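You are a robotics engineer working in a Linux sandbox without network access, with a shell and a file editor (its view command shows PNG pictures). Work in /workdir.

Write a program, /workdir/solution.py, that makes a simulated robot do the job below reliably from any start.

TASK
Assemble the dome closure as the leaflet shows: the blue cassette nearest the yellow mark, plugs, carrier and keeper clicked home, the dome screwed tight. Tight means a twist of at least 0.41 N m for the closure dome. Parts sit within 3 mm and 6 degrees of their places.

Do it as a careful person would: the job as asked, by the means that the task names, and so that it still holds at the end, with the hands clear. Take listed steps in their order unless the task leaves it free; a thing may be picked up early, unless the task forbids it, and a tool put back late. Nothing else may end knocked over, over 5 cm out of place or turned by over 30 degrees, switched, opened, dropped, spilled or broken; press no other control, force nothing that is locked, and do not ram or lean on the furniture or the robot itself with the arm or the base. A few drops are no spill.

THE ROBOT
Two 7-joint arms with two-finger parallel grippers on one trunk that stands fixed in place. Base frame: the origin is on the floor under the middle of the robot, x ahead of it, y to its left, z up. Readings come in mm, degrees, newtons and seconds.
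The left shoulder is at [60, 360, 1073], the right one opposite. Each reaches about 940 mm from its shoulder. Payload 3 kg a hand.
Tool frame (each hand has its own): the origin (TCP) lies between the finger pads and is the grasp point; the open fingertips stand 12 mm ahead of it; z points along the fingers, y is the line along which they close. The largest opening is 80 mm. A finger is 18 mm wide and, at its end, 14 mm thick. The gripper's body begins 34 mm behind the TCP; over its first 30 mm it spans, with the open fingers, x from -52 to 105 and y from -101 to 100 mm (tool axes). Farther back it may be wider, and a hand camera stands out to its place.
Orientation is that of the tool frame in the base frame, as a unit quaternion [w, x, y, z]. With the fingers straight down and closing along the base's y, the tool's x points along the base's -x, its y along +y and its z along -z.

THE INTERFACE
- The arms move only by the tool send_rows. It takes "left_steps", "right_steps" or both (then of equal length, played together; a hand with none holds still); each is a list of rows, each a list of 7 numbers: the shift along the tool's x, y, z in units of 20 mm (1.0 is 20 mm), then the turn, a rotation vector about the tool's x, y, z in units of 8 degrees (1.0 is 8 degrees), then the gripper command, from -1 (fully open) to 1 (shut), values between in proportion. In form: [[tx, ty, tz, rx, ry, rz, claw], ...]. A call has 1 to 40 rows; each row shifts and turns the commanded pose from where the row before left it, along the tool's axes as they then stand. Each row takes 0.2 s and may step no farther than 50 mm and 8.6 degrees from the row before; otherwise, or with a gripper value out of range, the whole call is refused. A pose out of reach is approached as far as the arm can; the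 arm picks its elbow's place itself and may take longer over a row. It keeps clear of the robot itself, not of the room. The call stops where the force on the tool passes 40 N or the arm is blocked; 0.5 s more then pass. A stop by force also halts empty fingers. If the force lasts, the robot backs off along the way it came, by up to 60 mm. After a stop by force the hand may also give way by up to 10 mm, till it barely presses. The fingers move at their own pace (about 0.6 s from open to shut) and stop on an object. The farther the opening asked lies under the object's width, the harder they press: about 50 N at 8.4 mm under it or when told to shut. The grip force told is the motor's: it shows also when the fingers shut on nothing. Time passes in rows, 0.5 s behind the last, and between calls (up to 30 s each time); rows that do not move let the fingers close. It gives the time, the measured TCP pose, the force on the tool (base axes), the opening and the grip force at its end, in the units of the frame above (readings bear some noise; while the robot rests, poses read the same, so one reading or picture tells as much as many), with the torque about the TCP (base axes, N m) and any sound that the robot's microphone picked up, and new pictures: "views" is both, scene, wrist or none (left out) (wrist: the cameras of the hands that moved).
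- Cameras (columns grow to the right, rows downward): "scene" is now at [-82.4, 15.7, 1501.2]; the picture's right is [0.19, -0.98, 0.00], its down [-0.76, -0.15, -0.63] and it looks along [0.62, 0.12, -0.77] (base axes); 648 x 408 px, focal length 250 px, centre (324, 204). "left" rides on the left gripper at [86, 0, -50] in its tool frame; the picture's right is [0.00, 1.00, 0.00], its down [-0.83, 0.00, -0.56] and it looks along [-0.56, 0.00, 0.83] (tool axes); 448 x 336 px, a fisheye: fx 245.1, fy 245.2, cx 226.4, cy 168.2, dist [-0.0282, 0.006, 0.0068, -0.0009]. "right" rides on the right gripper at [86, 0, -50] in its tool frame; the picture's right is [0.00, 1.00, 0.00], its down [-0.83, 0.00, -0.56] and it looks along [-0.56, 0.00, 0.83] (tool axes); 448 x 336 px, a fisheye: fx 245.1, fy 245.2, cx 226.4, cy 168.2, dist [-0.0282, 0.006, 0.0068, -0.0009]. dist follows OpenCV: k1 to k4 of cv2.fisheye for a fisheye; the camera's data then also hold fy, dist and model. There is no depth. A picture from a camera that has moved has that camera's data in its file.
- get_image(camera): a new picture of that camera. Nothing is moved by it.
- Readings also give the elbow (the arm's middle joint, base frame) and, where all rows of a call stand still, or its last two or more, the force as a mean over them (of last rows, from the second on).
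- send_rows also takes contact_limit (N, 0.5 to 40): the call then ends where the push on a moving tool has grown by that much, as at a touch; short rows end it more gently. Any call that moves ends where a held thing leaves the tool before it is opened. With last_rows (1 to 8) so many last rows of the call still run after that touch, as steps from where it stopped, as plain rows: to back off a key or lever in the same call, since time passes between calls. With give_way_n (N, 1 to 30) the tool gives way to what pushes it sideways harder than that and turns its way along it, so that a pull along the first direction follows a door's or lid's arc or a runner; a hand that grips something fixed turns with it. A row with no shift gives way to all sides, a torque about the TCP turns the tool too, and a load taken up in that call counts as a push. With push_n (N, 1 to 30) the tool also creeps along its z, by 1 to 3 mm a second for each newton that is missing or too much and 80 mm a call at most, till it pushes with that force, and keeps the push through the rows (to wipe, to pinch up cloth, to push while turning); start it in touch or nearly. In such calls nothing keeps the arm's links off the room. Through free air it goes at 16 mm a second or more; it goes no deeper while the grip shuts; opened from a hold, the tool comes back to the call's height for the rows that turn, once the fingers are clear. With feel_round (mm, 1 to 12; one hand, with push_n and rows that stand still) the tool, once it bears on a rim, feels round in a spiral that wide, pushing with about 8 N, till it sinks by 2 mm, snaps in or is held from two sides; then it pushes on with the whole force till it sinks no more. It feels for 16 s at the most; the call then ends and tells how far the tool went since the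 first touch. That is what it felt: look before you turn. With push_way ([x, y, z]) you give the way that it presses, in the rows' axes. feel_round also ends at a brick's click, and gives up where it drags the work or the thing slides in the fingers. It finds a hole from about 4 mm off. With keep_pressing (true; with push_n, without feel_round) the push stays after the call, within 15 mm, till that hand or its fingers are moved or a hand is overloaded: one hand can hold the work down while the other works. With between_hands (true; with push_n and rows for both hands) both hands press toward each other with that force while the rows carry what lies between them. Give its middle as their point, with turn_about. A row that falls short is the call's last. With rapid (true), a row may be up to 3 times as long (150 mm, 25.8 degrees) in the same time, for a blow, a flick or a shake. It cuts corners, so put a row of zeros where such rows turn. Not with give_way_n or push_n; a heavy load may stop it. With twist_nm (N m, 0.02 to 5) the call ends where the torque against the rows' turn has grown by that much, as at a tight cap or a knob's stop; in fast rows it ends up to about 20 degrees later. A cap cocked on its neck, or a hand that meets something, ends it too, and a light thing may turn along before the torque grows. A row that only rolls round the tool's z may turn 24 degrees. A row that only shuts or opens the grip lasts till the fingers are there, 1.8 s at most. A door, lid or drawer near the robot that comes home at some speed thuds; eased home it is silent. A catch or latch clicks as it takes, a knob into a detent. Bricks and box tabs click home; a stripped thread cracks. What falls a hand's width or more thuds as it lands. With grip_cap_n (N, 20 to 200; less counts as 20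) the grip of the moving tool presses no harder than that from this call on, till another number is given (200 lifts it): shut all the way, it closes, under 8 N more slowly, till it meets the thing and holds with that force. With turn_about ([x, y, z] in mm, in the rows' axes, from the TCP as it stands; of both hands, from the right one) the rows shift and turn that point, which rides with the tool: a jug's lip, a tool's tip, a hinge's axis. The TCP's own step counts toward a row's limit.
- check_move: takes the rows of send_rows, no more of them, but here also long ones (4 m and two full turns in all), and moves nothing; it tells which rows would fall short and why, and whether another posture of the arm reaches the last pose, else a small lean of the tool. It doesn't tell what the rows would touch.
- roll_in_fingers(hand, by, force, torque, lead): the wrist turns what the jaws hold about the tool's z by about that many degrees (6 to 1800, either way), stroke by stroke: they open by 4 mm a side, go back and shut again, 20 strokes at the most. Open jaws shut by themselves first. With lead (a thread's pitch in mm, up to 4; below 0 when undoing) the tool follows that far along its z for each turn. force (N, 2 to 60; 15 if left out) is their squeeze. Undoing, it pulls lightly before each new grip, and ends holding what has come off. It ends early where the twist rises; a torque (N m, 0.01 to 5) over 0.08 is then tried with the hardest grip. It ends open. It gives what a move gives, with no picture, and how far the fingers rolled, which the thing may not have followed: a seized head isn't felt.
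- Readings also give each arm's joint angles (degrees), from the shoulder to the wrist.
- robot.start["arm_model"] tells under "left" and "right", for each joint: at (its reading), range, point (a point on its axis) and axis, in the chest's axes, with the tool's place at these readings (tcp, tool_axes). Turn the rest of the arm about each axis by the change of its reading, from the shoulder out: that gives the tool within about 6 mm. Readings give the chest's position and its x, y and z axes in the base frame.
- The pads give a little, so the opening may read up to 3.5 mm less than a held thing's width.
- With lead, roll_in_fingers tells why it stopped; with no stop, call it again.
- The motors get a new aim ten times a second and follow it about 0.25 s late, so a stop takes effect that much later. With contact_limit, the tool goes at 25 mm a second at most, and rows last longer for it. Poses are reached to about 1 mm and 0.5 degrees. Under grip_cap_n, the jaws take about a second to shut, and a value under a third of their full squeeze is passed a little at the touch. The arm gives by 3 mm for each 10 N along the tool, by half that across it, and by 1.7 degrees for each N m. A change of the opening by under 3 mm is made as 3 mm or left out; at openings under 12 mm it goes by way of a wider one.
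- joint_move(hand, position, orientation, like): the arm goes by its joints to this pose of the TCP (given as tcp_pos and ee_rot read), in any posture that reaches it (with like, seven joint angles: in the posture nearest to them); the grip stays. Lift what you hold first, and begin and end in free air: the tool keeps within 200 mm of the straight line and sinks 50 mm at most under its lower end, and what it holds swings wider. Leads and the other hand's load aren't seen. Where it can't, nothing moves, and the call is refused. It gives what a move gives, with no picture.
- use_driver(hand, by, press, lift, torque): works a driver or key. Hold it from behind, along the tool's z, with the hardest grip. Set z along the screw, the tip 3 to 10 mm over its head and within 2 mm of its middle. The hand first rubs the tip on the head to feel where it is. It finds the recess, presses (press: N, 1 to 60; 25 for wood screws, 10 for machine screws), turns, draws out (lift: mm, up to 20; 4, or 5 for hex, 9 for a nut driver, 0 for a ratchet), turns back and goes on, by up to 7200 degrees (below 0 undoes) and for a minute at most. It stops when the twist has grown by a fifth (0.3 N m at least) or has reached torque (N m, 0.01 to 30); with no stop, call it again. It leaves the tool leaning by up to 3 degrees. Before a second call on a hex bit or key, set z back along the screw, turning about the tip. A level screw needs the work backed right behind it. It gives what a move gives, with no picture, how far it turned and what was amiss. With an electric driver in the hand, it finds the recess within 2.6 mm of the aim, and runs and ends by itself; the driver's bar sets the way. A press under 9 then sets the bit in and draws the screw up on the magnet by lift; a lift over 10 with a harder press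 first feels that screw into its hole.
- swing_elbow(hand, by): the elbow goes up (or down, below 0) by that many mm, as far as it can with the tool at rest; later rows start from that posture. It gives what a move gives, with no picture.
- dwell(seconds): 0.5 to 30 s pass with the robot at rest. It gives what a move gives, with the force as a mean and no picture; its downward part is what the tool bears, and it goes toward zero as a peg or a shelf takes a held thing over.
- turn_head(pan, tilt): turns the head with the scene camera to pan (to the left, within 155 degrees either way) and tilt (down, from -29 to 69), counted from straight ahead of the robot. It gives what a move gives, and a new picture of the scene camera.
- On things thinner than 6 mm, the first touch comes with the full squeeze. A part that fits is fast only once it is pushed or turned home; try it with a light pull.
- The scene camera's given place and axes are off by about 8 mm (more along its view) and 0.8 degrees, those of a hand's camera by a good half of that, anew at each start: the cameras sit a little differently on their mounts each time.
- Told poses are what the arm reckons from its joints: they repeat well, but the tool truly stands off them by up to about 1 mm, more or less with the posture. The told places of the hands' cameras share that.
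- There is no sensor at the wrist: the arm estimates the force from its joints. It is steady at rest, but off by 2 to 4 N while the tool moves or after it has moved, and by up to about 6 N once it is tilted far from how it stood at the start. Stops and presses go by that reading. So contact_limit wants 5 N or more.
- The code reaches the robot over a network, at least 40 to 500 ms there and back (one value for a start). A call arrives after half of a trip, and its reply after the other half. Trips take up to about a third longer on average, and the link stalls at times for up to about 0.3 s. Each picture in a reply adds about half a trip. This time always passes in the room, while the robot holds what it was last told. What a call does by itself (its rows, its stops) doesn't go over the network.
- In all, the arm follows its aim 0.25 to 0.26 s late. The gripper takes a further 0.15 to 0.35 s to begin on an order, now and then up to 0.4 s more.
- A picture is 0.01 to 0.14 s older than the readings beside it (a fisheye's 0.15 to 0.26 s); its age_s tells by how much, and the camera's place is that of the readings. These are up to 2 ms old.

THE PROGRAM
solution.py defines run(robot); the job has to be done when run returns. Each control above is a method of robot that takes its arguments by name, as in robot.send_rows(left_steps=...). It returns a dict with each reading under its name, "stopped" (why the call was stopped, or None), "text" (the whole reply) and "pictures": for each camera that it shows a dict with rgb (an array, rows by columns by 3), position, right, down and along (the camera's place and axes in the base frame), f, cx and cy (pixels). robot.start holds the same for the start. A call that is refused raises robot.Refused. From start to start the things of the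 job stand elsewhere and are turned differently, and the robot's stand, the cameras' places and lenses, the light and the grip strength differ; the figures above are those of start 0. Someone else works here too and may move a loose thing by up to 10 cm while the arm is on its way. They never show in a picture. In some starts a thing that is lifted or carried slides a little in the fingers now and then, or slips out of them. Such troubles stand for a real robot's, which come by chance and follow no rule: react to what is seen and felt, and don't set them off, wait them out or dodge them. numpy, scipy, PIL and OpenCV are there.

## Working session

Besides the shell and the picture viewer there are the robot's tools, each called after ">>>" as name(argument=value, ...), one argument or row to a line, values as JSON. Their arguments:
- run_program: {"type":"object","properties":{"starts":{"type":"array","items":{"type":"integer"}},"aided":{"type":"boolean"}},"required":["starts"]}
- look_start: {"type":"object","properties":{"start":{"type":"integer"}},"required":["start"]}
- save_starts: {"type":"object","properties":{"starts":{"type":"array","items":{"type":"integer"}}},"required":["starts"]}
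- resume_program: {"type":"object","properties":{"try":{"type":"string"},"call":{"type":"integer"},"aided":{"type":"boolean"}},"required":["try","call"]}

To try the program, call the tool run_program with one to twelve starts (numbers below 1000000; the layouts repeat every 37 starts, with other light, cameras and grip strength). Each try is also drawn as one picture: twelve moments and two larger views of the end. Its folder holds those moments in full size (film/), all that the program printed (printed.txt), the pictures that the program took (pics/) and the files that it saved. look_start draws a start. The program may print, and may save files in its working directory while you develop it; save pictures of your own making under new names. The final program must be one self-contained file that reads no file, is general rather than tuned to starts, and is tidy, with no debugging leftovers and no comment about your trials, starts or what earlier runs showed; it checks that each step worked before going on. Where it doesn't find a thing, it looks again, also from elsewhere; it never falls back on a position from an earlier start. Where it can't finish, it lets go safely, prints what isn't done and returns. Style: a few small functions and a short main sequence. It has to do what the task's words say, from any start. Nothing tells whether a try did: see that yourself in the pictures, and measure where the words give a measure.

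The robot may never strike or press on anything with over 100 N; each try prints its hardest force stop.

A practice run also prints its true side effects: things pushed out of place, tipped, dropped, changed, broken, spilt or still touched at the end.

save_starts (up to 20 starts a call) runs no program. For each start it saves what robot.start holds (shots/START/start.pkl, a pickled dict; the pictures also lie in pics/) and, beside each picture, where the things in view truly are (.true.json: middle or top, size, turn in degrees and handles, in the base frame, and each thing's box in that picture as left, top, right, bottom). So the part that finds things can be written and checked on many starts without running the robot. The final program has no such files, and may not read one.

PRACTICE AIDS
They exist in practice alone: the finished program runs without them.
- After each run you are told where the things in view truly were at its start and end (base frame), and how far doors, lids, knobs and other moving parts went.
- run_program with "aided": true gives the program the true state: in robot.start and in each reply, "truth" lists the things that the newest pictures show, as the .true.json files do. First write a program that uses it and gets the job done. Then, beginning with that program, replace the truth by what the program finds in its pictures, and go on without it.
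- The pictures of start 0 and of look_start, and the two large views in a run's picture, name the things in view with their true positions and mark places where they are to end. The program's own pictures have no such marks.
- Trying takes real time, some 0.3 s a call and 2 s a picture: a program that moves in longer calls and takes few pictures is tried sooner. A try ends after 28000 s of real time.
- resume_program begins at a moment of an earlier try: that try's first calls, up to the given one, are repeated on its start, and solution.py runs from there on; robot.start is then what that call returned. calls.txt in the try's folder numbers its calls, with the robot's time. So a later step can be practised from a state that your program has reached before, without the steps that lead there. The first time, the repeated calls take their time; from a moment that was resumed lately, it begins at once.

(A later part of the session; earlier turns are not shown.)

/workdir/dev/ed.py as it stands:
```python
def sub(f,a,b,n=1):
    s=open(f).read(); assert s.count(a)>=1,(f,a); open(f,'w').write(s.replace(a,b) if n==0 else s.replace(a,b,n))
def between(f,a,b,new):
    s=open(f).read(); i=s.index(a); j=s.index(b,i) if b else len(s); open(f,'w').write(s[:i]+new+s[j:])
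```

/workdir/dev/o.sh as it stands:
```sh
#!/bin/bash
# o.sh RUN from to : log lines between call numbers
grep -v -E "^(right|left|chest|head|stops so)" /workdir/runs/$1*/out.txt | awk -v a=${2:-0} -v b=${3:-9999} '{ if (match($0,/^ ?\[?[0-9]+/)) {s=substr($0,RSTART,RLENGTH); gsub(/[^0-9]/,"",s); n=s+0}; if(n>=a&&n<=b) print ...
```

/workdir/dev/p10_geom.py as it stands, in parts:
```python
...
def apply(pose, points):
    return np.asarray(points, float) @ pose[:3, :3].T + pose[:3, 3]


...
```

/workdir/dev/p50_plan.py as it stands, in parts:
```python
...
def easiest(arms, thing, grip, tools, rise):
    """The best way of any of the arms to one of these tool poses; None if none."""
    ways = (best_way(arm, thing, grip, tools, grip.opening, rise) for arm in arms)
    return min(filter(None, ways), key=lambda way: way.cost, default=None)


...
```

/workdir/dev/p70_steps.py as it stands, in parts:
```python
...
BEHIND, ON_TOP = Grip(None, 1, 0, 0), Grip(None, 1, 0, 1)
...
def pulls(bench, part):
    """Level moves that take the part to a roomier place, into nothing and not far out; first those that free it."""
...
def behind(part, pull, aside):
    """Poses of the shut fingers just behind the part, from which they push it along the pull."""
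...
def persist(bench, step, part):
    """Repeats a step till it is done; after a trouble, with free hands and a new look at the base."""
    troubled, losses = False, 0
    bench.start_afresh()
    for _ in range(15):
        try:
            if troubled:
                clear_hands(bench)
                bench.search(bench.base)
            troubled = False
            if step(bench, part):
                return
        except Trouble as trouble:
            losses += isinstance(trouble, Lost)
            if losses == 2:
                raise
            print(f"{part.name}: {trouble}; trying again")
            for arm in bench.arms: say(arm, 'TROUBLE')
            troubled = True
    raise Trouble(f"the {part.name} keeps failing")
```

```bash
cd /workdir/dev; cat x_log.py; cat x_r2.py; cat x5.py; cat x_chaos.py
```

```text
import pickle
LOG=[]; NOTES=[]; BENCH=[]
class Spy:
    def __init__(s,r): s.r=r; s.start=r.start; s.Refused=r.Refused; s.n=0
    def __getattr__(s,name):
        f=getattr(s.r,name)
        def g(**k):
            r=f(**k); s.n+=1; LOG.append((name,k,r)); return r
        return g
def save_log():
    pickle.dump(LOG,open('log.pkl','wb'))
    pickle.dump((dict(BENCH[0].arms[0].robot.start),NOTES),open('notes.pkl','wb'))
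def say(arm,tag=''):
    r=arm.reply
    extra=[l for l in r['text'].split('\n') if not l.startswith(('t:','left_','right_','chest','head pan','truth','left joints allow','right joints allow','stops so far')) and l.strip()]
    print(f"[{arm.robot.n}] {tag} {arm.read('tcp_pos')} F{np.array(r.get(arm.side+'_mean force',arm.read('contact_force'))).round(0)} w{arm.width}",' | '.join(e.split('): ')[-1][:30] if e.startswith('stopped in') else e[:200] for e in extra))
def true_of(name):
    key={'base':'closure base','stand':'slotted stand','carrier':'carrier','keeper':'keeper'}.get(name,'plug' if 'plug' in name else name.split()[0])
    return [t for t in (LOG[-1][2].get('truth') or []) if key in t['name']]
def tell(*a): pass
_init=Bench.__init__
def _new(self,r): _init(self,r); BENCH.append(self)
Bench.__init__=_new
def snapshot():
    b=BENCH[0]
    return dict(n=len(LOG),spots=b.spots,things={t.name:(t.pose,{p.name:o for p,o in t.mounted.items()},t.in_hand,[i for i,g in enumerate(t.kind.grips) if g is t.grip]) for t in b.things},
        arms=[(a.mount,a.opening,a.load and a.load.name,{k:v for k,v in a.reply.items() if k not in('pictures','truth','arm_model')}) for a in b.arms])
def note(*a):
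    a=list(a); rec=None
    for i,f in enumerate(a):
        if isinstance(f,Fit):
            old=a[i+1]; fr=a[i+2] if len(a)>i+2 else None
            d=show(f.pose) if old is None else np.r_[(f.pose-old)[:3,3],turn_between(old,f.pose)].round(1) if fr is None else show(inv(fr)@f.pose@inv(old)@fr)
            th=[t for t in BENCH[0].things if t.name==a[0]][0]; mid=apply(f.pose,th.shape.mid)
            tr=sorted(true_of(a[0]),key=lambda t:np.linalg.norm(mid-t['centre']))
            err=f"E{(mid-tr[0]['centre']).round(0)}" if tr and a[0]!='leaflet' else ''
            rec=(a[0],a[1],tuple(f),old,tr[:1]); a=a[:i]+[f'q{f.quality:.2f} n{f.count}',d,err]; break
    NOTES.append((rec or str(a[0]),snapshot()))
    print(f' {len(LOG)}',*a,flush=True)

import base64
SNAP,MODEL,CHEST=pickle.loads(base64.b64decode('gASVWy4AAAAAAAB9lCiMAW6UTXAFjAVzcG90c5SMFm51bXB5Ll9jb3JlLm11bHRpYXJyYXmUjAxfcmVjb25zdHJ1Y3SUk5SMBW51bXB5lIwHbmRhcnJheZSTlEsAhZRDAWKUh5RSlChLAU04AUsChpRoBowFZHR5cGWUk5SMAmY4lImIh5RSlChLA4wBPJROTk5K/////0r/////SwB0lGKJQoATAAAAAAAAAGB9QAAAAAAAAETAAAAAAABgfUAAAAAAAAA0wAAAAAAAYH1AAAAAAAAAAAAAAAAAAGB9QAAAAAAAADRAAAAAAABgfUAAAAAAAABEQAAAAAAAYH1AAAAAAAAATkAAAAAAAGB9QAAAAAAAAFRAAAAAAABgfUAAAAAAAABZQAAAAAAAYH1AAAAAAAAAXkAAAAAAAKB+QAAAAAAAAFTAAAAAAACgfkAAAAAAAABOwAAAAAAAoH5AAAAAAAAARMAAAAAAAKB+QAAAAAAAADTAAAAAAACgfkAAAAAAAAAAAAAAAAAAoH5AAAAAAAAANEAAAAAAAKB+QAAAAAAAAERAAAAAAACgfkAAAAAAAABOQAAAAAAAoH5AAAAAAAAAVEAAAAAAAKB+QAAAAAAAAFlAAAAAAACgfkAAAAAAAABeQAAAAAAA4H9AAAAAAAAAVMAAAAAAAOB/QAAAAAAAAE7AAAAAAADgf0AAAAAAAABEwAAAAAAA4H9AAAAAAAAANMAAAAAAAOB/QAAAAAAAAAAAAAAAAADgf0AAAAAAAAA0QAAAAAAA4H9AAAAAAAAAREAAAAAAAOB/QAAAAAAAAE5AAAAAAADgf0AAAAAAAABUQAAAAAAA4H9AAAAAAAAAWUAAAAAAAOB/QAAAAAAAAF5AAAAAAADgf0AAAAAAAIBhQAAAAAAAkIBAAAAAAAAAWcAAAAAAAJCAQAAAAAAAAFTAAAAAAACQgEAAAAAAAABOwAAAAAAAkIBAAAAAAAAARMAAAAAAAJCAQAAAAAAAADTAAAAAAACQgEAAAAAAAAAAAAAAAAAAkIBAAAAAAAAANEAAAAAAAJCAQAAAAAAAAERAAAAAAACQgEAAAAAAAABOQAAAAAAAkIBAAAAAAAAAVEAAAAAAAJCAQAAAAAAAAFlAAAAAAACQgEAAAAAAAABeQAAAAAAAkIBAAAAAAACAYUAAAAAAADCBQAAAAAAAAFnAAAAAAAAwgUAAAAAAAABUwAAAAAAAMIFAAAAAAAAATsAAAAAAADCBQAAAAAAAAETAAAAAAAAwgUAAAAAAAAA0wAAAAAAAMIFAAAAAAAAAAAAAAAAAADCBQAAAAAAAADRAAAAAAAAwgUAAAAAAAABEQAAAAAAAMIFAAAAAAAAATkAAAAAAADCBQAAAAAAAAFRAAAAAAAAwgUAAAAAAAABZQAAAAAAAMIFAAAAAAAAAXkAAAAAAADCBQAAAAAAAgGFAAAAAAAAwgUAAAAAAAABkQAAAAAAA0IFAAAAAAAAAXsAAAAAAANCBQAAAAAAAAFnAAAAAAADQgUAAAAAAAABUwAAAAAAA0IFAAAAAAAAATsAAAAAAANCBQAAAAA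AAAETAAAAAAADQgUAAAAAAAAA0wAAAAAAA0IFAAAAAAAAAAAAAAAAAANCBQAAAAAAAADRAAAAAAADQgUAAAAAAAABEQAAAAAAA0IFAAAAAAAAATkAAAAAAANCBQAAAAAAAAFRAAAAAAADQgUAAAAAAAABZQAAAAAAA0IFAAAAAAAAAXkAAAAAAANCBQAAAAAAAgGFAAAAAAADQgUAAAAAAAABkQAAAAAAAcIJAAAAAAAAAXsAAAAAAAHCCQAAAAAAAAFnAAAAAAABwgkAAAAAAAABUwAAAAAAAcIJAAAAAAAAATsAAAAAAAHCCQAAAAAAAAETAAAAAAABwgkAAAAAAAAA0wAAAAAAAcIJAAAAAAAAAAAAAAAAAAHCCQAAAAAAAADRAAAAAAABwgkAAAAAAAABEQAAAAAAAcIJAAAAAAAAATkAAAAAAAHCCQAAAAAAAAFRAAAAAAABwgkAAAAAAAABZQAAAAAAAcIJAAAAAAAAAXkAAAAAAAHCCQAAAAAAAgGFAAAAAAABwgkAAAAAAAABkQAAAAAAAcIJAAAAAAACAZkAAAAAAABCDQAAAAAAAgGHAAAAAAAAQg0AAAAAAAABewAAAAAAAEINAAAAAAAAAWcAAAAAAABCDQAAAAAAAAFTAAAAAAAAQg0AAAAAAAABOwAAAAAAAEINAAAAAAAAARMAAAAAAABCDQAAAAAAAADTAAAAAAAAQg0AAAAAAAAAAAAAAAAAAEINAAAAAAAAANEAAAAAAABCDQAAAAAAAAERAAAAAAAAQg0AAAAAAAABOQAAAAAAAEINAAAAAAAAAVEAAAAAAABCDQAAAAAAAAFlAAAAAAAAQg0AAAAAAAABeQAAAAAAAEINAAAAAAACAYUAAAAAAABCDQAAAAAAAAGRAAAAAAAAQg0AAAAAAAIBmQAAAAAAAsINAAAAAAACAYcAAAAAAALCDQAAAAAAAAF7AAAAAAACwg0AAAAAAAABZwAAAAAAAsINAAAAAAAAAVMAAAAAAALCDQAAAAAAAAE7AAAAAAACwg0AAAAAAAABEwAAAAAAAsINAAAAAAAAANMAAAAAAALCDQAAAAAAAAAAAAAAAAACwg0AAAAAAAAA0QAAAAAAAsINAAAAAAAAAREAAAAAAALCDQAAAAAAAAE5AAAAAAACwg0AAAAAAAABUQAAAAAAAsINAAAAAAAAAWUAAAAAAALCDQAAAAAAAAF5AAAAAAACwg0AAAAAAAIBhQAAAAAAAsINAAAAAAAAAZEAAAAAAALCDQAAAAAAAgGZAAAAAAACwg0AAAAAAAABpQAAAAAAAUIRAAAAAAAAAZMAAAAAAAFCEQAAAAAAAgGHAAAAAAABQhEAAAAAAAABewAAAAAAAUIRAAAAAAAAAWcAAAAAAAFCEQAAAAAAAAFTAAAAAAABQhEAAAAAAAABOwAAAAAAAUIRAAAAAAAAARMAAAAAAAFCEQAAAAAAAADTAAAAAAABQhEAAAAAAAAAAAAAAAAAAUIRAAAAAAAAANEAAAAAAAFCEQAAAAAAAAERAAAAAAABQhEAAAAAAAABOQAAAAAAAUIRAAAAAAAAAVEAAAAAAAFCEQAAAAAAAAFlAAAAAAABQhEAAAAAAAABeQAAAAAAAUIRAAAAAAACAYUAAAAAAAFCEQAAAAAAAAGRAAAAAAABQhEAAAAAAAIBmQAAAAAAAUIRAAAAAAAAAaUAAAAAAAPCEQAAAAAAAAGTAAAAAAADwhEAAAAAAAIBhwAAAAAAA8IRAAAAAAAAAXsAAAAAAAPCEQAAAAAAAAFnAAAAAAADwhEAAAAAAAABUwAAAAAAA8IRAAAAAAAAATsAAAAAAAPCEQAAAAAAAAETAAAAAAADwhEAAAAAAAAA0wAAAAAAA8IRAAAAAAAAAAAAAAAAAAPCEQAAAAAAAADRAAAAAAADwhEAAAAAAAABEQAAAAAAA8IRAAAAAAAAATkAAAAAAAPCEQAAAAAAAAFRAAAAAAADwhEAAAAAAAABZQAAAAAAA8IRAAAAAAAAAXkAAAAAAAPCEQAAAAAAAgGFAAAAAAADwhEAAAAAAAABkQAAAAAAA8IRAAAAAAACAZkAAAAAAAPCEQAAAAAAAAGlAAAAAAACQhUAAAAAAAIBmwAAAAAAAkIVAAAAAAAAAZMAAAAAAAJCFQAAAAAAAgGHAAAAAAACQhUAAAAAAAABewAAAAAAAkIVAAAAAAAAAWcAAAAAAAJCFQAAAAAAAAFTAAAAAAACQhUAAAAAAAABOwAAAAAAAkIVAAAAAAAAARMAAAAAAAJCFQAAAAAAAADTAAAAAAACQhUAAAAAAAAAAAAAAAAAAkIVAAAAAAAAANEAAAAAAAJCFQAAAAAAAAERAAAAAAACQhUAAAAAAAABOQAAAAA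AAkIVAAAAAAAAAVEAAAAAAAJCFQAAAAAAAAFlAAAAAAACQhUAAAAAAAABeQAAAAAAAkIVAAAAAAACAYUAAAAAAAJCFQAAAAAAAAGRAAAAAAACQhUAAAAAAAIBmQAAAAAAAMIZAAAAAAACAZsAAAAAAADCGQAAAAAAAAGTAAAAAAAAwhkAAAAAAAIBhwAAAAAAAMIZAAAAAAAAAXsAAAAAAADCGQAAAAAAAAFnAAAAAAAAwhkAAAAAAAABUwAAAAAAAMIZAAAAAAAAATsAAAAAAADCGQAAAAAAAAETAAAAAAAAwhkAAAAAAAAA0wAAAAAAAMIZAAAAAAAAAAAAAAAAAADCGQAAAAAAAADRAAAAAAAAwhkAAAAAAAABEQAAAAAAAMIZAAAAAAAAATkAAAAAAADCGQAAAAAAAAFRAAAAAAAAwhkAAAAAAAABZQAAAAAAAMIZAAAAAAAAAXkAAAAAAADCGQAAAAAAAgGFAAAAAAAAwhkAAAAAAAABkQAAAAAAA0IZAAAAAAAAAacAAAAAAANCGQAAAAAAAgGbAAAAAAADQhkAAAAAAAABkwAAAAAAA0IZAAAAAAACAYcAAAAAAANCGQAAAAAAAAF7AAAAAAADQhkAAAAAAAABZwAAAAAAA0IZAAAAAAAAAVMAAAAAAANCGQAAAAAAAAE7AAAAAAADQhkAAAAAAAABEwAAAAAAA0IZAAAAAAAAANMAAAAAAANCGQAAAAAAAAAAAAAAAAADQhkAAAAAAAAA0QAAAAAAA0IZAAAAAAAAAREAAAAAAANCGQAAAAAAAAE5AAAAAAADQhkAAAAAAAABUQAAAAAAA0IZAAAAAAAAAWUAAAAAAANCGQAAAAAAAAF5AAAAAAABwh0AAAAAAAABpwAAAAAAAcIdAAAAAAACAZsAAAAAAAHCHQAAAAAAAAGTAAAAAAABwh0AAAAAAAIBhwAAAAAAAcIdAAAAAAAAAXsAAAAAAAHCHQAAAAAAAAFnAAAAAAABwh0AAAAAAAABUwAAAAAAAcIdAAAAAAAAATsAAAAAAAHCHQAAAAAAAAETAAAAAAABwh0AAAAAAAAA0wAAAAAAAcIdAAAAAAAAAAAAAAAAAAHCHQAAAAAAAADRAAAAAAABwh0AAAAAAAABEQAAAAAAAcIdAAAAAAAAATkAAAAAAAHCHQAAAAAAAAFRAAAAAAABwh0AAAAAAAABZQAAAAAAAEIhAAAAAAAAAacAAAAAAABCIQAAAAAAAgGbAAAAAAAAQiEAAAAAAAABkwAAAAAAAEIhAAAAAAACAYcAAAAAAABCIQAAAAAAAAF7AAAAAAAAQiEAAAAAAAABZwAAAAAAAEIhAAAAAAAAAVMAAAAAAABCIQAAAAAAAAE7AAAAAAAAQiEAAAAAAAABEwAAAAAAAEIhAAAAAAAAANMAAAAAAABCIQAAAAAAAAAAAAAAAAAAQiEAAAAAAAAA0QAAAAAAAEIhAAAAAAAAAREAAAAAAABCIQAAAAAAAAE5AAAAAAAAQiEAAAAAAAABUQAAAAAAAsIhAAAAAAACAa8AAAAAAALCIQAAAAAAAAGnAAAAAAACwiEAAAAAAAIBmwAAAAAAAsIhAAAAAAAAAZMAAAAAAALCIQAAAAAAAgGHAAAAAAACwiEAAAAAAAABewAAAAAAAsIhAAAAAAAAAWcAAAAAAALCIQAAAAAAAAFTAAAAAAACwiEAAAAAAAABOwAAAAAAAsIhAAAAAAAAARMAAAAAAALCIQAAAAAAAADTAAAAAAACwiEAAAAAAAAAAAAAAAAAAsIhAAAAAAAAANEAAAAAAALCIQAAAAAAAAERAAAAAAACwiEAAAAAAAABOQAAAAAAAUIlAAAAAAACAa8AAAAAAAFCJQAAAAAAAAGnAAAAAAABQiUAAAAAAAIBmwAAAAAAAUIlAAAAAAAAAZMAAAAAAAFCJQAAAAAAAgGHAAAAAAABQiUAAAAAAAABewAAAAAAAUIlAAAAAAAAAWcAAAAAAAFCJQAAAAAAAAFTAAAAAAABQiUAAAAAAAABOwAAAAAAAUIlAAAAAAAAARMAAAAAAAFCJQAAAAAAAADTAAAAAAABQiUAAAAAAAAAAAAAAAAAAUIlAAAAAAAAANEAAAAAAAFCJQAAAAAAAAERAAAAAAADwiUAAAAAAAIBrwAAAAAAA8IlAAAAAAAAAacAAAAAAAPCJQAAAAAAAgGbAAAAAAADwiUAAAAAAAABkwAAAAAAA8IlAAAAAAACAYcAAAAAAAPCJQAAAAAAAAF7AAAAAAADwiUAAAAAAAABZwAAAAAAA8IlAAAAAAAAAVMAAAAAAAPCJQAAAAAAAAE7AAAAAAADwiUAAAAAAAABEwAAAAAAA8IlAAAAAAAAANMAAAAAAAPCJQAAAAA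AAAAAAAAAAAADwiUAAAAAAAAA0QAAAAAAAkIpAAAAAAAAAacAAAAAAAJCKQAAAAAAAgGbAAAAAAACQikAAAAAAAABkwAAAAAAAkIpAAAAAAACAYcAAAAAAAJCKQAAAAAAAAF7AAAAAAACQikAAAAAAAABZwAAAAAAAkIpAAAAAAAAAVMAAAAAAAJCKQAAAAAAAAE7AAAAAAACQikAAAAAAAABEwAAAAAAAkIpAAAAAAAAANMAAAAAAADCLQAAAAAAAAGTAAAAAAAAwi0AAAAAAAIBhwAAAAAAAMItAAAAAAAAAXsAAAAAAADCLQAAAAAAAAFnAAAAAAAAwi0AAAAAAAABUwAAAAAAAMItAAAAAAAAATsAAAAAAADCLQAAAAAAAAETAAAAAAADQi0AAAAAAAABewAAAAAAA0ItAAAAAAAAAWcAAAAAAANCLQAAAAAAAAFTAAAAAAADQi0AAAAAAAABOwAAAAAAAcIxAAAAAAAAAVMCUdJRijAZ0aGluZ3OUfZQojAdsZWFmbGV0lChoBWgISwCFlGgKh5RSlChLAUsESwSGlGgSiUOAjdJ5StXY5D9kVrZdASHlP+gy2lYB6tc/4/TJmyF4jEC0OPp6EUfov7yarULCI+I/+u8LXiaM1D+Pof4GhkVYQCf0e0G4hSY/hy7INnCH37/Q0zd98djrP+UE6L5cIIdAAAAAAAAAAAAAAAAAAAAAAAAAAAAAAAAAAAAAAAAA8D+UdJRifZROXZR0lIwEYmFzZZQoaAVoCEsAhZRoCoeUUpQoSwFLBEsEhpRoEolDgK5kkLSsG+m/4R5nb8LW4781BP/OMBVQv5zwkM+QpodA4+AETsDW4z/9cevlnRvpv+C+ETkD4W2/+qDD19QEUUBiuMUY0W1YP8YvLU3jbWy/h59SCvH/7z+TuBOKAh6HQAAAAAAAAAAAAAAAAAAAAAAAAAAAAAAAAAAAAAAAAPA/lHSUYn2UKIwEcmluZ5RoBWgISwCFlGgKh5RSlChLAUsESwSGlGgSiUOAAAAAAAAA8D8AAAAAAAAAAAAAAAAAAAAAAAAAAAAAAAAAAAAAAAAAAAAAAAAAAPA/AAAAAAAAAAAAAAAAAAAAAAAAAAAAAAAAAAAAAAAAAAAAAAAAAADwPwAAAAAAADhAAAAAAAAAAAAAAAAAAAAAAAAAAAAAAAAAAAAAAAAA8D+UdJRijApmaXJzdCBwbHVnlGgFaAhLAIWUaAqHlFKUKEsBSwRLBIaUaBKJQ4AAAAAAAADwPwAAAAAAAAAAAAAAAAAAAAAAAAAAAAAAAAAAAAAAAAAAAAAAAAAA8D8AAAAAAAAAAAAAAAAAAD1AAAAAAAAAAAAAAAAAAAAAAAAAAAAAAPA/ZmZmZmYmRkAAAAAAAAAAAAAAAAAAAAAAAAAAAAAAAAAAAAAAAADwP5R0lGKMC3NlY29uZCBwbHVnlGgFaAhLAIWUaAqHlFKUKEsBSwRLBIaUaBKJQ4AAAAAAAADwPwAAAAAAAAAAAAAAAAAAAAAAAAAAAAAAAAAAAAAAAAAAAAAAAAAA8D8AAAAAAAAAAAAAAAAAAD3AAAAAAAAAAAAAAAAAAAAAAAAAAAAAAPA/ZmZmZmYmRkAAAAAAAAAAAAAAAAAAAAAAAAAAAAAAAAAAAAAAAADwP5R0lGKMB2NhcnJpZXKUaAVoCEsAhZRoCoeUUpQoSwFLBEsEhpRoEolDgAAAAAAAAPA/AAAAAAAAAAAAAAAAAAAAAAAAAAAAAAAAAAAAAAAAAAAAAAAAAADwPwAAAAAAAAAAAAAAAAAAAAAAAAAAAAAAAAAAAAAAAAAAAAAAAAAA8D9mZmZmZiZGQAAAAAAAAAAAAAAAAAAAAAAAAAAAAAAAAAAAAAAAAPA/lHSUYowOZ3JlZW4gY2Fzc2V0dGWUaAVoCEsAhZRoCoeUUpQoSwFLBEsEhpRoEolDgAAAAAAAAPA/AAAAAAAAAAAAAAAAAAAAAAAAAAAAAAAAAAAAAAAAAAAAAAAAAADwPwAAAAAAAAAAAAAAAAAAIkAAAAAAAAAAAAAAAAAAAAAAAAAAAAAA8D8AAAAAAABLQAAAAAAAAAAAAAAAAAAAAAAAAAAAAAAAAAAAAAAAAPA/lHSUYowPb3JhbmdlIGNhc3NldHRllGgFaAhLAIWUaAqHlFKUKEsBSwRLBIaUaBKJQ4AAAAAAAADwPwAAAAAAAAAAAAAAAAAAAAAAAAAAAAAAAAAAAAAAAAAAAAAAAAAA8D8AAAAAAAAAAAAAAAAAAAAAAAAAAAAAAAAAAAAAAAAAAAAAAAAAAPA/AAAAAAAAS0AAAAAAAAAAAAAAAAAAAAAAAAAAAAAAAAAAAAAAAADwP5R0lGKMDWJsdWUgY2Fzc2V0dGWUaAVoCEsAhZ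RoCoeUUpQoSwFLBEsEhpRoEolDgAAAAAAAAPA/AAAAAAAAAAAAAAAAAAAAAAAAAAAAAAAAAAAAAAAAAAAAAAAAAADwPwAAAAAAAAAAAAAAAAAAIsAAAAAAAAAAAAAAAAAAAAAAAAAAAAAA8D8AAAAAAABLQAAAAAAAAAAAAAAAAAAAAAAAAAAAAAAAAAAAAAAAAPA/lHSUYnVOXZR0lIwEZG9tZZQoaAVoCEsAhZRoCoeUUpQoSwFLBEsEhpRoEolDgGsJLz9OmDc/XeOKejuU1L8kCF1u80zuvzhczPnU145AcFcYs1bbH79RHhyT80zuvy3G4mE7lNQ/t53WvWGjWcA2mj3Z///vv5ZENbrTXqe+b/cGqRvnOL+hhJ2Tx5iIQAAAAAAAAAAAAAAAAAAAAAAAAAAAAAAAAAAAAAAAAPA/lHSUYn2UTl2UdJRoRyhoBWgISwCFlGgKh5RSlChLAUsESwSGlGgSiUOArmSQtKwb6b/hHmdvwtbjvzUE/84wFVC/XdMMC4F5h0Dj4AROwNbjP/1x6+WdG+m/4L4ROQPhbb/z/nmgkWhOQGK4xRjRbVg/xi8tTeNtbL+Hn1IK8f/vP1em38jBzYhAAAAAAAAAAAAAAAAAAAAAAAAAAAAAAAAAAAAAAAAA8D+UdJRifZRoBWgISwCFlGgKh5RSlChLAUsESwSGlGgSiUOADw3//TQtibzOO39mnqDmv8w7f2aeoOa/AJw7TXEqR0AAAAAAAADwv/DHfubVZZM8g6GxnoWGWrwA8NtBUSJgP9l37Ula9Yc8yzt/Zp6g5j/LO39mnqDmv4DcYmV1tFBAAAAAAAAAAAAAAAAAAAAAAAAAAAAAAAAAAAAAAAAA8D+UdJRiXZRLAmF0lGhOKGgFaAhLAIWUaAqHlFKUKEsBSwRLBIaUaBKJQ4CuZJC0rBvpv+EeZ2/C1uO/NQT/zjAVUL9je4dAJKaHQOPgBE7A1uM//XHr5Z0b6b/gvhE5A+Ftv32NZ+o5+FBAYrjFGNFtWD/GLy1N421sv4efUgrx/+8//RMfwAHOiEAAAAAAAAAAAAAAAAAAAAAAAAAAAAAAAAAAAAAAAADwP5R0lGJ9lGgFaAhLAIWUaAqHlFKUKEsBSwRLBIaUaBKJQ4Av0TZMiA2mPAAAAAAAAPC/XSBhUAussTzAhKdjfIETQAEAAAAAAPA/t1SFjspJsTxk3V4Ead/yOwAAAAAAAAAAOYxTOE2QArxaQ/k59KWxPAEAAAAAAPA/gAFg6Z0IG8AAAAAAAAAAAAAAAAAAAAAAAAAAAAAAAAAAAAAAAADwP5R0lGJdlEsBYXSUaFUoaAVoCEsAhZRoCoeUUpQoSwFLBEsEhpRoEolDgK5kkLSsG+m/4R5nb8LW4781BP/OMBVQv2gjAnbH0odA4+AETsDW4z/9cevlnRvpv+C+ETkD4W2/gRuSBCu8UkBiuMUY0W1YP8YvLU3jbWy/h59SCvH/7z+igV63Qc6IQAAAAAAAAAAAAAAAAAAAAAAAAAAAAAAAAAAAAAAAAPA/lHSUYn2UaAVoCEsAhZRoCoeUUpQoSwFLBEsEhpRoEolDgDL6DliPtJG8AAAAAAAA8D/3mNO66NApvEA2so8P2RzAAAAAAAAA8L/jP/5mT8ORvKC8pezxvfW7AAAAAAAAwDxwom59GIXku1lLcu4aLiY8AAAAAAAA8D+AFuzJeYwYwAAAAAAAAAAAAAAAAAAAAAAAAAAAAAAAAAAAAAAAAPA/lHSUYl2USwBhdJSMBXN0YW5klChoBWgISwCFlGgKh5RSlChLAUsESwSGlGgSiUOA6aIod+T61T84/ZIouQ3uP4KwKV6GbTS/S1L1w+nggkB0YJA4uQ3uvzVORKfk+tU/4xljfz/JGj+5FgTH9wtnQDu9AvIdnCo/DxkAD67iMD8xwx3j///vP/FtFGBoHIdAAAAAAAAAAAAAAAAAAAAAAAAAAAAAAAAAAAAAAAAA8D+UdJRifZROXZR0lGhAKGgFaAhLAIWUaAqHlFKUKEsBSwRLBIaUaBKJQ4CuZJC0rBvpv+EeZ2/C1uO/NQT/zjAVUL9edp/AN6aHQOPgBE7A1uM//XHr5Z0b6b/gvhE5A+Ftv2+tP5F9+lBAYrjFGNFtWD/GLy1N421sv4efUgrx/+8/B3LMSmiAiEAAAAAAAAAAAAAAAAAAAAAAAAAAAAAAAAAAAAAAAADwP5R0lGJ9lGgFaAhLAIWUaAqHlFKUKEsBSwRLBIaUaBKJQ4AUjEV3cTCJvMo7f2aeoOa/yzt/Zp6g5r/QRHKSk6tDQAEAAAAAAPC/AaGEx8LmkTx4ietrx2wMvAAyNEJvaTu/gVhyB1+0iDzLO39mnqDmP8o7f2aeoOa/oFUIjHJvRUAAAAAAAA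AAAAAAAAAAAAAAAAAAAAAAAAAAAAAAAADwP5R0lGJdlEsAYXSUaCsoaAVoCEsAhZRoCoeUUpQoSwFLBEsEhpRoEolDgK5kkLSsG+m/4R5nb8LW4781BP/OMBVQv5+D/o9gpodA4+AETsDW4z/9cevlnRvpv+C+ETkD4W2/pu0opzr/UEBiuMUY0W1YP8YvLU3jbWy/h59SCvH/7z9QqFEwAt6HQAAAAAAAAAAAAAAAAAAAAAAAAAAAAAAAAAAAAAAAAPA/lHSUYn2UaAVoCEsAhZRoCoeUUpQoSwFLBEsEhpRoEolDgIRu06//lhS/Xi6DPcP/779ugusXci1/vwCIr3GAJ9i/VuGLm+f/77/Q+TIVKDYeP2WTYKTwv3O/eNnB4HfKRsCBVmqftsBzPw5jt6r0LH8/X3oZ3qr/779AW2U03XgxQAAAAAAAAAAAAAAAAAAAAAAAAAAAAAAAAAAAAAAAAPA/lHSUYl2USwBhdJSMBmtlZXBlcpQoaAVoCEsAhZRoCoeUUpQoSwFLBEsEhpRoEolDgPRcMVLTYuO/pcY2LVx16b9cF5dyoXt8PyjUEF6MaodAp6jn+Al16T8n7XoZJmPjv88WamAHPoC/a8BEHvvPG0AnnBR424yFPwGUJ5g+1kc/9ha+Vov/7z8UoWV4kf6LQAAAAAAAAAAAAAAAAAAAAAAAAAAAAAAAAAAAAAAAAPA/lHSUYn2UaAVoCEsAhZRoCoeUUpQoSwFLBEsEhpRoEolDgDpQz6Jvg+i/Wg+d05VkK7wcFjxSt5HkP0DK+xFFACfAlan+LaFOkTwBAAAAAADwPxQkBAUxW4A8AADANgmrPD8eFjxSt5Hkv64ovec/OiO8O1DPom+D6L/gNHFDZSgsQAAAAAAAAAAAAAAAAAAAAAAAAAAAAAAAAAAAAAAAAPA/lHSUYl2USwJhdJRoMihoBWgISwCFlGgKh5RSlChLAUsESwSGlGgSiUOArmSQtKwb6b/hHmdvwtbjvzUE/84wFVC/vsr3vmIWh0Dj4AROwNbjP/1x6+WdG+m/4L4ROQPhbb84q1CWd5RGQGK4xRjRbVg/xi8tTeNtbL+Hn1IK8f/vP3+CHC6af4hAAAAAAAAAAAAAAAAAAAAAAAAAAAAAAAAAAAAAAAAA8D+UdJRifZRoBWgISwCFlGgKh5RSlChLAUsESwSGlGgSiUOAyzt/Zp6g5r8sU2syIfZwvM07f2aeoOa/QKUX2nAqIkBMLTjtnmuLvAAAAAAAAPA/E92fi/nEojwAAAAAUjRwPs07f2aeoOY/zzBiJe5DgrzNO39mnqDmv1DVdac+vDVAAAAAAAAAAAAAAAAAAAAAAAAAAAAAAAAAAAAAAAAA8D+UdJRiXZRLAGF0lGg5KGgFaAhLAIWUaAqHlFKUKEsBSwRLBIaUaBKJQ4CuZJC0rBvpv+EeZ2/C1uO/NQT/zjAVUL/+IUfCDDaIQOPgBE7A1uM//XHr5Z0b6b/gvhE5A+Ftv0IFV1e/qlZAYrjFGNFtWD/GLy1N421sv4efUgrx/+8/jmF8ZzaBiEAAAAAAAAAAAAAAAAAAAAAAAAAAAAAAAAAAAAAAAADwP5R0lGJ9lGgFaAhLAIWUaAqHlFKUKEsBSwRLBIaUaBKJQ4DLO39mnqDmv0Pcq/1k9pu8zDt/Zp6g5r9AzCMiUQAlQPj6Q4RJA4U8AQAAAAAA8D8Ywb3U79CevAAAAADY13i+yzt/Zp6g5j8a35uC0YKfvMw7f2aeoOa/SA31VOCuNUAAAAAAAAAAAAAAAAAAAAAAAAAAAAAAAAAAAAAAAADwP5R0lGJdlEsAYXSUdYwEYXJtc5RdlCgoaAVoCEsAhZRoCoeUUpQoSwFLBEsEhpRoEolDgH5tx6mPYVo/8gri+Vtc6r8hwYcgLCTivwygKjVLc1VAy3i8IeP/7z/QOK7FBKdYvwBJWMfElnQ/mNkIAxDk+j97rgyqYHR0v5U/JbwsJOK/ZPxBHT9c6j9voihbF0NIwAAAAAAAAAAAAAAAAAAAAAAAAAAAAAAAAAAAAAAAAPA/lHSUYktQTn2UdJQoaAVoCEsAhZRoCoeUUpQoSwFLBEsEhpRoEolDgDMG6QQEmHS/4T8+osdZ6r+ajiMpwSfivyAQpk8HZFZAhl7w1dT/7z+QZTt6fMhev3WancOqIHm/cDGBx9EbAsC1QB5RSVNwP9so/1rpJ+K/PEKB5rdZ6j//a3enPMJLwAAAAAAAAAAAAAAAAAAAAAAAAAAAAAAAAAAAAAAAAPA/lHSUYkdAJgAAAAAAAE59lHSUZXV9lCiMBGxlZnSUfZQojAJhdJRdlChHQDHhR64UeuFHwB6uFHrhR65HQBQAAAAAAABHQF9KPXCj1wpHP+euFHrhR65HQE864U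euFHtHQDZzMzMzMzNljAVyYW5nZZRdlChdlChHwGSAAAAAAABHQGSAAAAAAABlXZQoR8BYwAAAAAAAR0BYwAAAAAAAZV2UKEfAZIAAAAAAAEdAZIAAAAAAAGVdlChHQBgAAAAAAABHQGXAAAAAAABlXZQoR8BkgAAAAAAAR0BkgAAAAAAAZV2UKEfAQIAAAAAAAEdAZmAAAAAAAGVdlChHwGogAAAAAABHQF3AAAAAAABlZYwFcG9pbnSUXZQoXZQoR0BOAAAAAAAAR0B2gAAAAAAARwAAAAAAAAAAZV2UKEdATgAAAAAAAEdAdoAAAAAAAEcAAAAAAAAAAGVdlChHQDPmZmZmZmZHQHdOZmZmZmZHQHOTMzMzMzNlXZQoR0BXzMzMzMzNR0B1UZmZmZmaR0B0QZmZmZmaZV2UKEdAe8mZmZmZmkdAaGmZmZmZmkdAa3zMzMzMzWVdlChHQHvJmZmZmZpHQGhpmZmZmZpHQGt8zMzMzM1lXZQoR0CAcAAAAAAAR0BkMzMzMzMzR0BcOZmZmZmaZWWMBGF4aXOUXZQoXZQoRwAAAAAAAAAARwAAAAAAAAAAR7/wAAAAAAAAZV2UKEc/06XjU/fO2Uc/7nRTjvNNakcAAAAAAAAAAGVdlChHP8BBiTdLxqhHv6T987ZFoctHv++3F1jiGWVlXZQoRz/Y1qFh5PdmRz/tfb9If8uSRz+Hwb2lEZzgZV2UKEe/6jiGWUr08Uc/1bVz6rNnoUc/3ZFocrAgxWVdlChHP9h8hLXcxj9HP+2QlruYx+NHPxo24uscQy1lXZQoR786NuLrHEMtRwAAAAAAAAAARz/wAAAAAAAAZWWMBnNsaWRlc5RdlCiJiYmJiYmJZYwDdGNwlF2UKEdAgHAAAAAAAEdAZDMzMzMzM0dAKczMzMzMzWWMCXRvb2xfYXhlc5RdlChdlChHv/AAAAAAAABHP0bwBo24usdHvzo24uscQy1lXZQoRz9G8AaNuLrHRz/wAAAAAAAARwAAAAAAAAAAZV2UKEc/Ojbi6xxDLUcAAAAAAAAAAEe/8AAAAAAAAGVldYwFcmlnaHSUfZQoagABAABdlChHQBJcKPXCj1xHP+gAAAAAAABHQBDMzMzMzM1HQF8BR64UeuFHv6R64UeuFHtHQEunrhR64UhHQCGAAAAAAABlagIBAABdlChdlChHwGSAAAAAAABHQGSAAAAAAABlXZQoR8BYwAAAAAAAR0BYwAAAAAAAZV2UKEfAZIAAAAAAAEdAZIAAAAAAAGVdlChHQBgAAAAAAABHQGXAAAAAAABlXZQoR8BkgAAAAAAAR0BkgAAAAAAAZV2UKEfAQIAAAAAAAEdAZmAAAAAAAGVdlChHwGogAAAAAABHQF3AAAAAAABlZWoLAQAAXZQoXZQoR0BOAAAAAAAAR8B2gAAAAAAARwAAAAAAAAAAZV2UKEdATgAAAAAAAEfAdoAAAAAAAEcAAAAAAAAAAGVdlChHQFAGZmZmZmZHwHZ7MzMzMzNHQHPAAAAAAABlXZQoR0BiNmZmZmZmR8B1sZmZmZmaR0BzrmZmZmZmZV2UKEdAf35mZmZmZkfAcjgAAAAAAEdAZHZmZmZmZmVdlChHQH9+ZmZmZmZHwHI4AAAAAABHQGR2ZmZmZmZlXZQoR0CCdZmZmZmaR8BxYAAAAAAAR0BMTMzMzMzNZWVqFAEAAF2UKF2UKEcAAAAAAAAAAEcAAAAAAAAAAEc/8AAAAAAAAGVdlChHv7R64UeuFHtHP+/lyR0U471HAAAAAAAAAABlXZQoRz+K1Cw8nuzARz9SBbwBo24vRz/v/y5I6KceZV2UKEe/w5I6Kcd5p0c/759Vmz0HyEc/UGJN0vGp/GVdlChHP+n5ckdFOO9HP8AkC3gDRtxHv+I/FBIFvAJlXZQoR7/Dn1WbPQfIRz/vn1WbPQfIRz8zqSowVTJhZV2UKEe/VvAGjbi6x0c/Gjbi6xxDLUe/8AAAAAAAAGVlah0BAABdlCiJiYmJiYmJZWofAQAAXZQoR0CCdAAAAAAAR8BxYAAAAAAAR8BFszMzMzMzZWohAQAAXZQoXZQoR7/wAAAAAAAAR79SBbwBo24vRz9W8AaNuLrHZV2UKEe/UgW8AaNuL0c/8AAAAAAAAEc/Gjbi6xxDLWVdlChHv1bwBo24usdHPxo24uscQy1Hv/AAAAAAAABlZXV1XZQoR7+5mZmZmZmaR7+5mZmZmZmaR0CQxMzMzMzNZYeULg=='))
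def run(robot):
    robot.start.update({'arm_model':MODEL,'chest position':CHEST})
    b=Bench(robot); T={t.name:t for t in b.things}; b.spots=SNAP['spots']
    for n,(pose,m,ih,g) in SNAP['things'].items():
        t=T[n]; t.pose=pose; t.mounted={T[k]:o for k,o in m.items()}; t.in_hand=ih; t.grip=t.kind.grips[g[0]] if g else None
    for a,(mount,op,load,reply) in zip(b.arms,SNAP['arms']): a.mount=mount; a.opening=op; a.load=None; a.opening=float(a.width)
    first,last=T['keeper'],T['keeper']; first.astray=True; b.stand.mounted.pop(first,None)
    try:
        for part in b.parts[b.parts.index(first):b.parts.index(last)+1]: persist(b,advance,part)
        if last is b.dome: persist(b,screw,b.dome)
        print("The closure part done")
    except Trouble as e: print('Stopped',e)

_run=run
def run(robot):
    import sys,builtins
    np.set_printoptions(precision=2,suppress=True,linewidth=200)
    out=sys.stdout; f=open('out.txt','w'); sys.stdout=f
    try: _run(Spy(robot))
    finally:
        sys.stdout=out; f.close(); save_log()
        print(''.join(l[:110].rstrip()+'\n' for l in open('out.txt') if l.rstrip().endswith('again') and not l.startswith((' ','[')) or l.startswith(('Stopped','The clo'))))

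# dev only: let parts fall now and then, to practise picking them up again
import random
CHAOS=dict(left={}, rng=None, fuse=None)
_order=Arm.order
def order(self,control,**k):
    if CHAOS['rng'] is None: CHAOS['rng']=random.Random(int(sum(self.robot.start['left_tcp_pos'])*10))
    rng=CHAOS['rng']; part=self.load
    if part is None or self.opening!=0: CHAOS['fuse']=None
    elif CHAOS['fuse'] is None:
        p=0.9 if 'cassette' in part.name else 0.5
        CHAOS['fuse']=rng.choice([0,1,2,3,3,3,4,4]) if CHAOS['left'].setdefault(part.name,1) and rng.random()<p else 99
    elif CHAOS['fuse']<50: CHAOS['fuse']-=1
    if 'views' not in k and part is not None and CHAOS['fuse'] is not None and CHAOS['fuse']<=0 and (self.pose[2,3]-CHAOS.get('z',0))>20:
        CHAOS['left'][part.name]=0; CHAOS['fuse']=99
        if 'position' in k:
            a=self.pose; t=rng.uniform(.1,.9); g=shift(*(np.array(k['position'])-a[:3,3])*t)@a
            self.glide(g)
        w=self.width; claw=1-(w+8)/40
        _order(self,self.robot.send_rows,**{self.side+'_steps':[[0]*6+[claw]]*3})
        note('CHAOS',part.name,show(part.pose))
        raise Trouble('dropped on purpose')
    if 'grip_cap_n' in k: CHAOS['z']=self.pose[2,3]
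    return _order(self,control,**k)
Arm.order=order
_persist=persist
def persist(bench,step,part):
    try: _persist(bench,step,part)
    except Trouble as e:
        tr=[(t['name'],t['centre'],t['tilt']) for _,_,r in LOG[-200:] for t in (r.get('truth') or []) if part.name.split()[-1 if 'plug' in part.name else 0] in t['name']]
        raise Trouble(f'{part.name} FAILED {tr[-1:]}')
```

```bash
cd /workdir/dev; cat ../runs/059_start1062/printed.txt; ./o.sh 059_start1062 880 2000 170 | grep -E "drag|pull|CHAOS|again|plan|move" | head -70; grep -n "def drag_way" -A34 p70_steps.py
```

```text
first plug: dropped on purpose; trying again
second plug: dropped on purpose; trying again
carrier: dropped on purpose; trying again
green cassette: dropped on purpose; trying again
orange cassette: dropped on purpose; trying again
Stopped: orange cassette FAILED [('orange splice cassette', [494.0, -115.0, 743.0], 90)]. Not done: the orange

 906 CHAOS orange cassette [568.7 225.2 798.5 -0.3 0.1 98.9]
orange cassette: dropped on purpose; trying again
[983] dragged [591.3 185.1 799.6] F[-1. -0. 0.] w0.0 
[1030] dragged [590.2 185.4 797.6] F[0. 0. -1.] w0.0 
[1078] dragged [590.5 184.8 796.5] F[-0. 1. 1.] w0.0 
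[1123] dragged [589.7 184.5 798.4] F[2. -1. -1.] w0.0 
[1170] dragged [591.7 185.9 797.5] F[-2. 0. 1.] w0.0 
[1220] dragged [590.6 184.6 797.2] F[-1. -1. -1.] w0.0 
[1269] dragged [590.4 184.8 796.6] F[-2. 0. 1.] w0.0 
[1314] dragged [590.6 186.3 799.9] F[1. -1. -0.] w0.0 
[1360] dragged [522. 203.1 840.8] F[-1. 1. 2.] w0.0 touch 
[1404] dragged [521.9 203.6 839.7] F[2. 0. -0.] w0.0 touch 
[1456] dragged [522.4 203.8 840.8] F[-2. 0. 1.] w0.0 touch 
[1500] dragged [522.3 203.7 839.7] F[1. -0. 1.] w0.0 touch 
[1555] dragged [564.9 259.8 798.4] F[1. 0. 0.] w0.0 
185:def drag_way(bench, part):
186-    """A way to set the shut fingertips behind the part or else on it (None if none), and where to move it."""
187-    moves, points = pulls(bench, part), apply(part.pose, part.shape.cloud)
188-    for aside, pull in product(np.array([0, 0.6, -0.6]) * part.shape.half.max(), moves):
189-        way = easiest(bench.arms, part, BEHIND, list(behind(part, pull, aside)), 50)
190-        if way and way.cost < 2.5:
191-            return way, pull
192-    top = points[np.argmax(points[:, 2] - np.hypot(*(points - part.middle - 10 * unit(moves[0])).T[:2]))]
193-    tools = [shift(*top + 13 * UP) @ like @ turn(y=pitch) @ DOWN for like, pitch in product(ROUND, (0, 25))]
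194-    return easiest(bench.arms, part, ON_TOP, tools, 50), moves[0]
195-
196-
197-def drag(bench, part):
198-    """Moves the part along with the fingertips; returns whether there is a way to."""
199-    way, pull = drag_way(bench, part)
200-    note('DRAG', part.name, pull, way and ('behind' if way.grip is BEHIND else 'top', show(way.tool)))
201-    if way:
202-        arm, part.astray, part.misses = way.arm, True, 0
203-        bench.go(way, lifted(way.tool, 50))
204-        arm.grip(0)
205-        if way.grip is ON_TOP:
206-            arm.glide(lifted(way.tool, -8), pace=4, contact_limit=6)
207-            arm.glide(shift(*pull) @ arm.pose, pace=4, push_n=8, push_way=(-arm.pose[2, :3]).tolist())
208-        else:
209-            arm.glide(way.tool, shift(*pull) @ way.tool, pace=4, contact_limit=10)
210-        say(arm, 'dragged')
211-        arm.move(lifted(arm.pose, 60), pace=10)
212-        part.pose = shift(*pull / 2) @ part.pose
213-    return bool(way)
214-
215-
216-def make_room(bench, part):
217-    """Moves aside what keeps the hands from the part, or else drags the part out, or else makes room for that."""
218-    if not (move_aside(bench, part, lambda: pickups(bench.arms, part, part.pose)) or drag(bench, part) or
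219-            move_aside(bench, part, lambda: drag_way(bench, part)[0])):
```

```bash
cd /workdir/dev; export OMP_NUM_THREADS=1 OPENBLAS_NUM_THREADS=1; python - <<'E'
from ed import *
sub('p70_steps.py','''    """A way to set the shut fingertips behind the part or else on it (None if none), and where to move it."""
    moves, points = pulls(bench, part), apply(part.pose, part.shape.cloud)
    for aside, pull in product(np.array([0, 0.6, -0.6]) * part.shape.half.max(), moves):
        way = easiest(bench.arms, part, BEHIND, list(behind(part, pull, aside)), 50)
''','''    """A new way to set the shut fingertips behind the part or else on it (None if none), and where to move it."""
    moves, points = pulls(bench, part), apply(part.pose, part.shape.cloud)
    tried = [tool for arm in bench.arms for tool in arm.tried]
    for aside, pull in product(np.array([0, 0.6, -0.6]) * part.shape.half.max(), moves):
        tools = [tool for tool in behind(part, pull, aside) if all(np.linalg.norm((tool - t)[:3, 3]) > 10 for t in tried)]
        way = easiest(bench.arms, part, BEHIND, tools, 50)
''')
sub('p70_steps.py','for _ in range(15):','for _ in range(24):')
E
./o.sh 059_start1062 895 990 170; python mkr2.py 059_start1062 924 "orange cassette" "blue cassette" && ./build.sh x_truth.py x_log.py x_r2.py x5.py; sed -n 915,930p ../runs/059_start1062/calls.txt | cut -c1-150
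```

```text
 897 stand tracked q0.76 n424 [0.8 -0.8 -0.7 -0. -0. -0.3] E[-1. -0. -0.]
 900 stand tracked q0.69 n318 [-0.2 0.1 -0.2 -0. 0. 0.3] E[-1. -0. -1.]
 903 orange cassette held q0.83 n115 [-0.3 0. -0.3 -0.3 -1. 0.1] E[-0. 0. -0.]
 903 orange cassette loose q0.83 n115 [-0.7 -0. -0.1 -0.3 -0.8 0.1] E[-0. 0. -0.]
 906 CHAOS orange cassette [568.7 225.2 798.5 -0.3 0.1 98.9]
orange cassette: dropped on purpose; trying again
[906] TROUBLE [574.6 226.4 872. ] F[0. -0. -0.] w56.6 
[906] TROUBLE [299.8 -660.9 1129.3] F[-1. -1. 1.] w79.8 
 924 base found q0.56 n1147 [-0.4 -0.1 -0. -0. 0. 0.1] E[-0. 1. -0.]
 966 orange cassette fallen c0.09 6/48 q0.64 n409 [547.2 225.6 750.4 -7.5 -8.5 98.9] E[-1. 1. 2.]
 966 DRAG orange cassette [37.5 -64.95 0. ] ('behind', array([553.6, 249.6, 799.7, -46.6, 173.9, 0. ]))
[983] dragged [591.3 185.1 799.6] F[-1. -0. 0.] w0.0 
915 1830.9 s send_rows
916 1833.1 s send_rows
917 1834.5 s joint_move
918 1836.2 s joint_move
919 1838.1 s joint_move
920 1840.5 s joint_move
921 1842.2 s joint_move
922 1844.1 s send_rows
923 1846.0 s send_rows
924 1847.1 s send_rows
925 1851.4 s send_rows
926 1853.0 s joint_move
927 1854.4 s joint_move
928 1855.6 s send_rows
929 1856.7 s send_rows
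930 1858.0 s send_rows
```

>>> resume_program(
  try="059_start1062",
  call=924,
  aided=true,
)

```text
start 1062: the program ran to its end; ended at 3638 s after 684 calls; force stops 2, the hardest at 41 N; side effects: none; picture: runs/060_start1062/film.png
truly, at the start (base frame, mm): closure base middle [520.0, 73.0, 766.0], turned -30.0 degrees; blue splice cassette middle [532.0, 230.0, 788.0], turned -81.0 degrees; orange splice cassette middle [573.0, 236.0, 788.0], turned -81.0 degrees; green splice cassette middle [490.0, 223.0, 788.0], turned -81.0 degrees; sealing ring middle [444.0, -159.0, 744.0], turned -81.0 degrees; port plug middle [412.0, 313.0, 748.0], turned -116.0 degrees; port plug middle [429.0, 263.0, 748.0], turned 44.0 degrees; cassette carrier middle [513.0, 328.0, 755.0], turned 96.0 degrees; cassette keeper middle [705.0, -2.0, 747.0], turned 0.0 degrees; closure dome middle [650.0, -171.0, 787.0], turned -100.0 degrees; slotted stand middle [532.0, 230.0, 753.0], turned -81.0 degrees; leaflet middle [880.0, 50.0, 873.0], turned -96.0 degrees
truly, at the end (base frame, mm): closure base middle [522.0, 73.0, 766.0], turned -31.0 degrees; blue splice cassette middle [533.0, 213.0, 792.0], turned -93.0 degrees; orange splice cassette middle [586.0, 205.0, 743.0], turned -87.0 degrees; green splice cassette middle [526.0, 81.0, 834.0], turned 149.0 degrees; sealing ring middle [522.0, 73.0, 768.0], turned -57.0 degrees; port plug middle [537.0, 98.0, 795.0], turned -70.0 degrees; port plug middle [507.0, 48.0, 795.0], turned 43.0 degrees; cassette carrier middle [522.0, 73.0, 818.0], turned -31.0 degrees; cassette keeper middle [705.0, -2.0, 747.0], turned 0.0 degrees; closure dome middle [650.0, -171.0, 787.0], turned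 -100.0 degrees; slotted stand middle [538.0, 225.0, 758.0], turned -102.0 degrees; leaflet middle [880.0, 50.0, 873.0], turned -96.0 degrees
Stopped the orange cassette keeps failing
```

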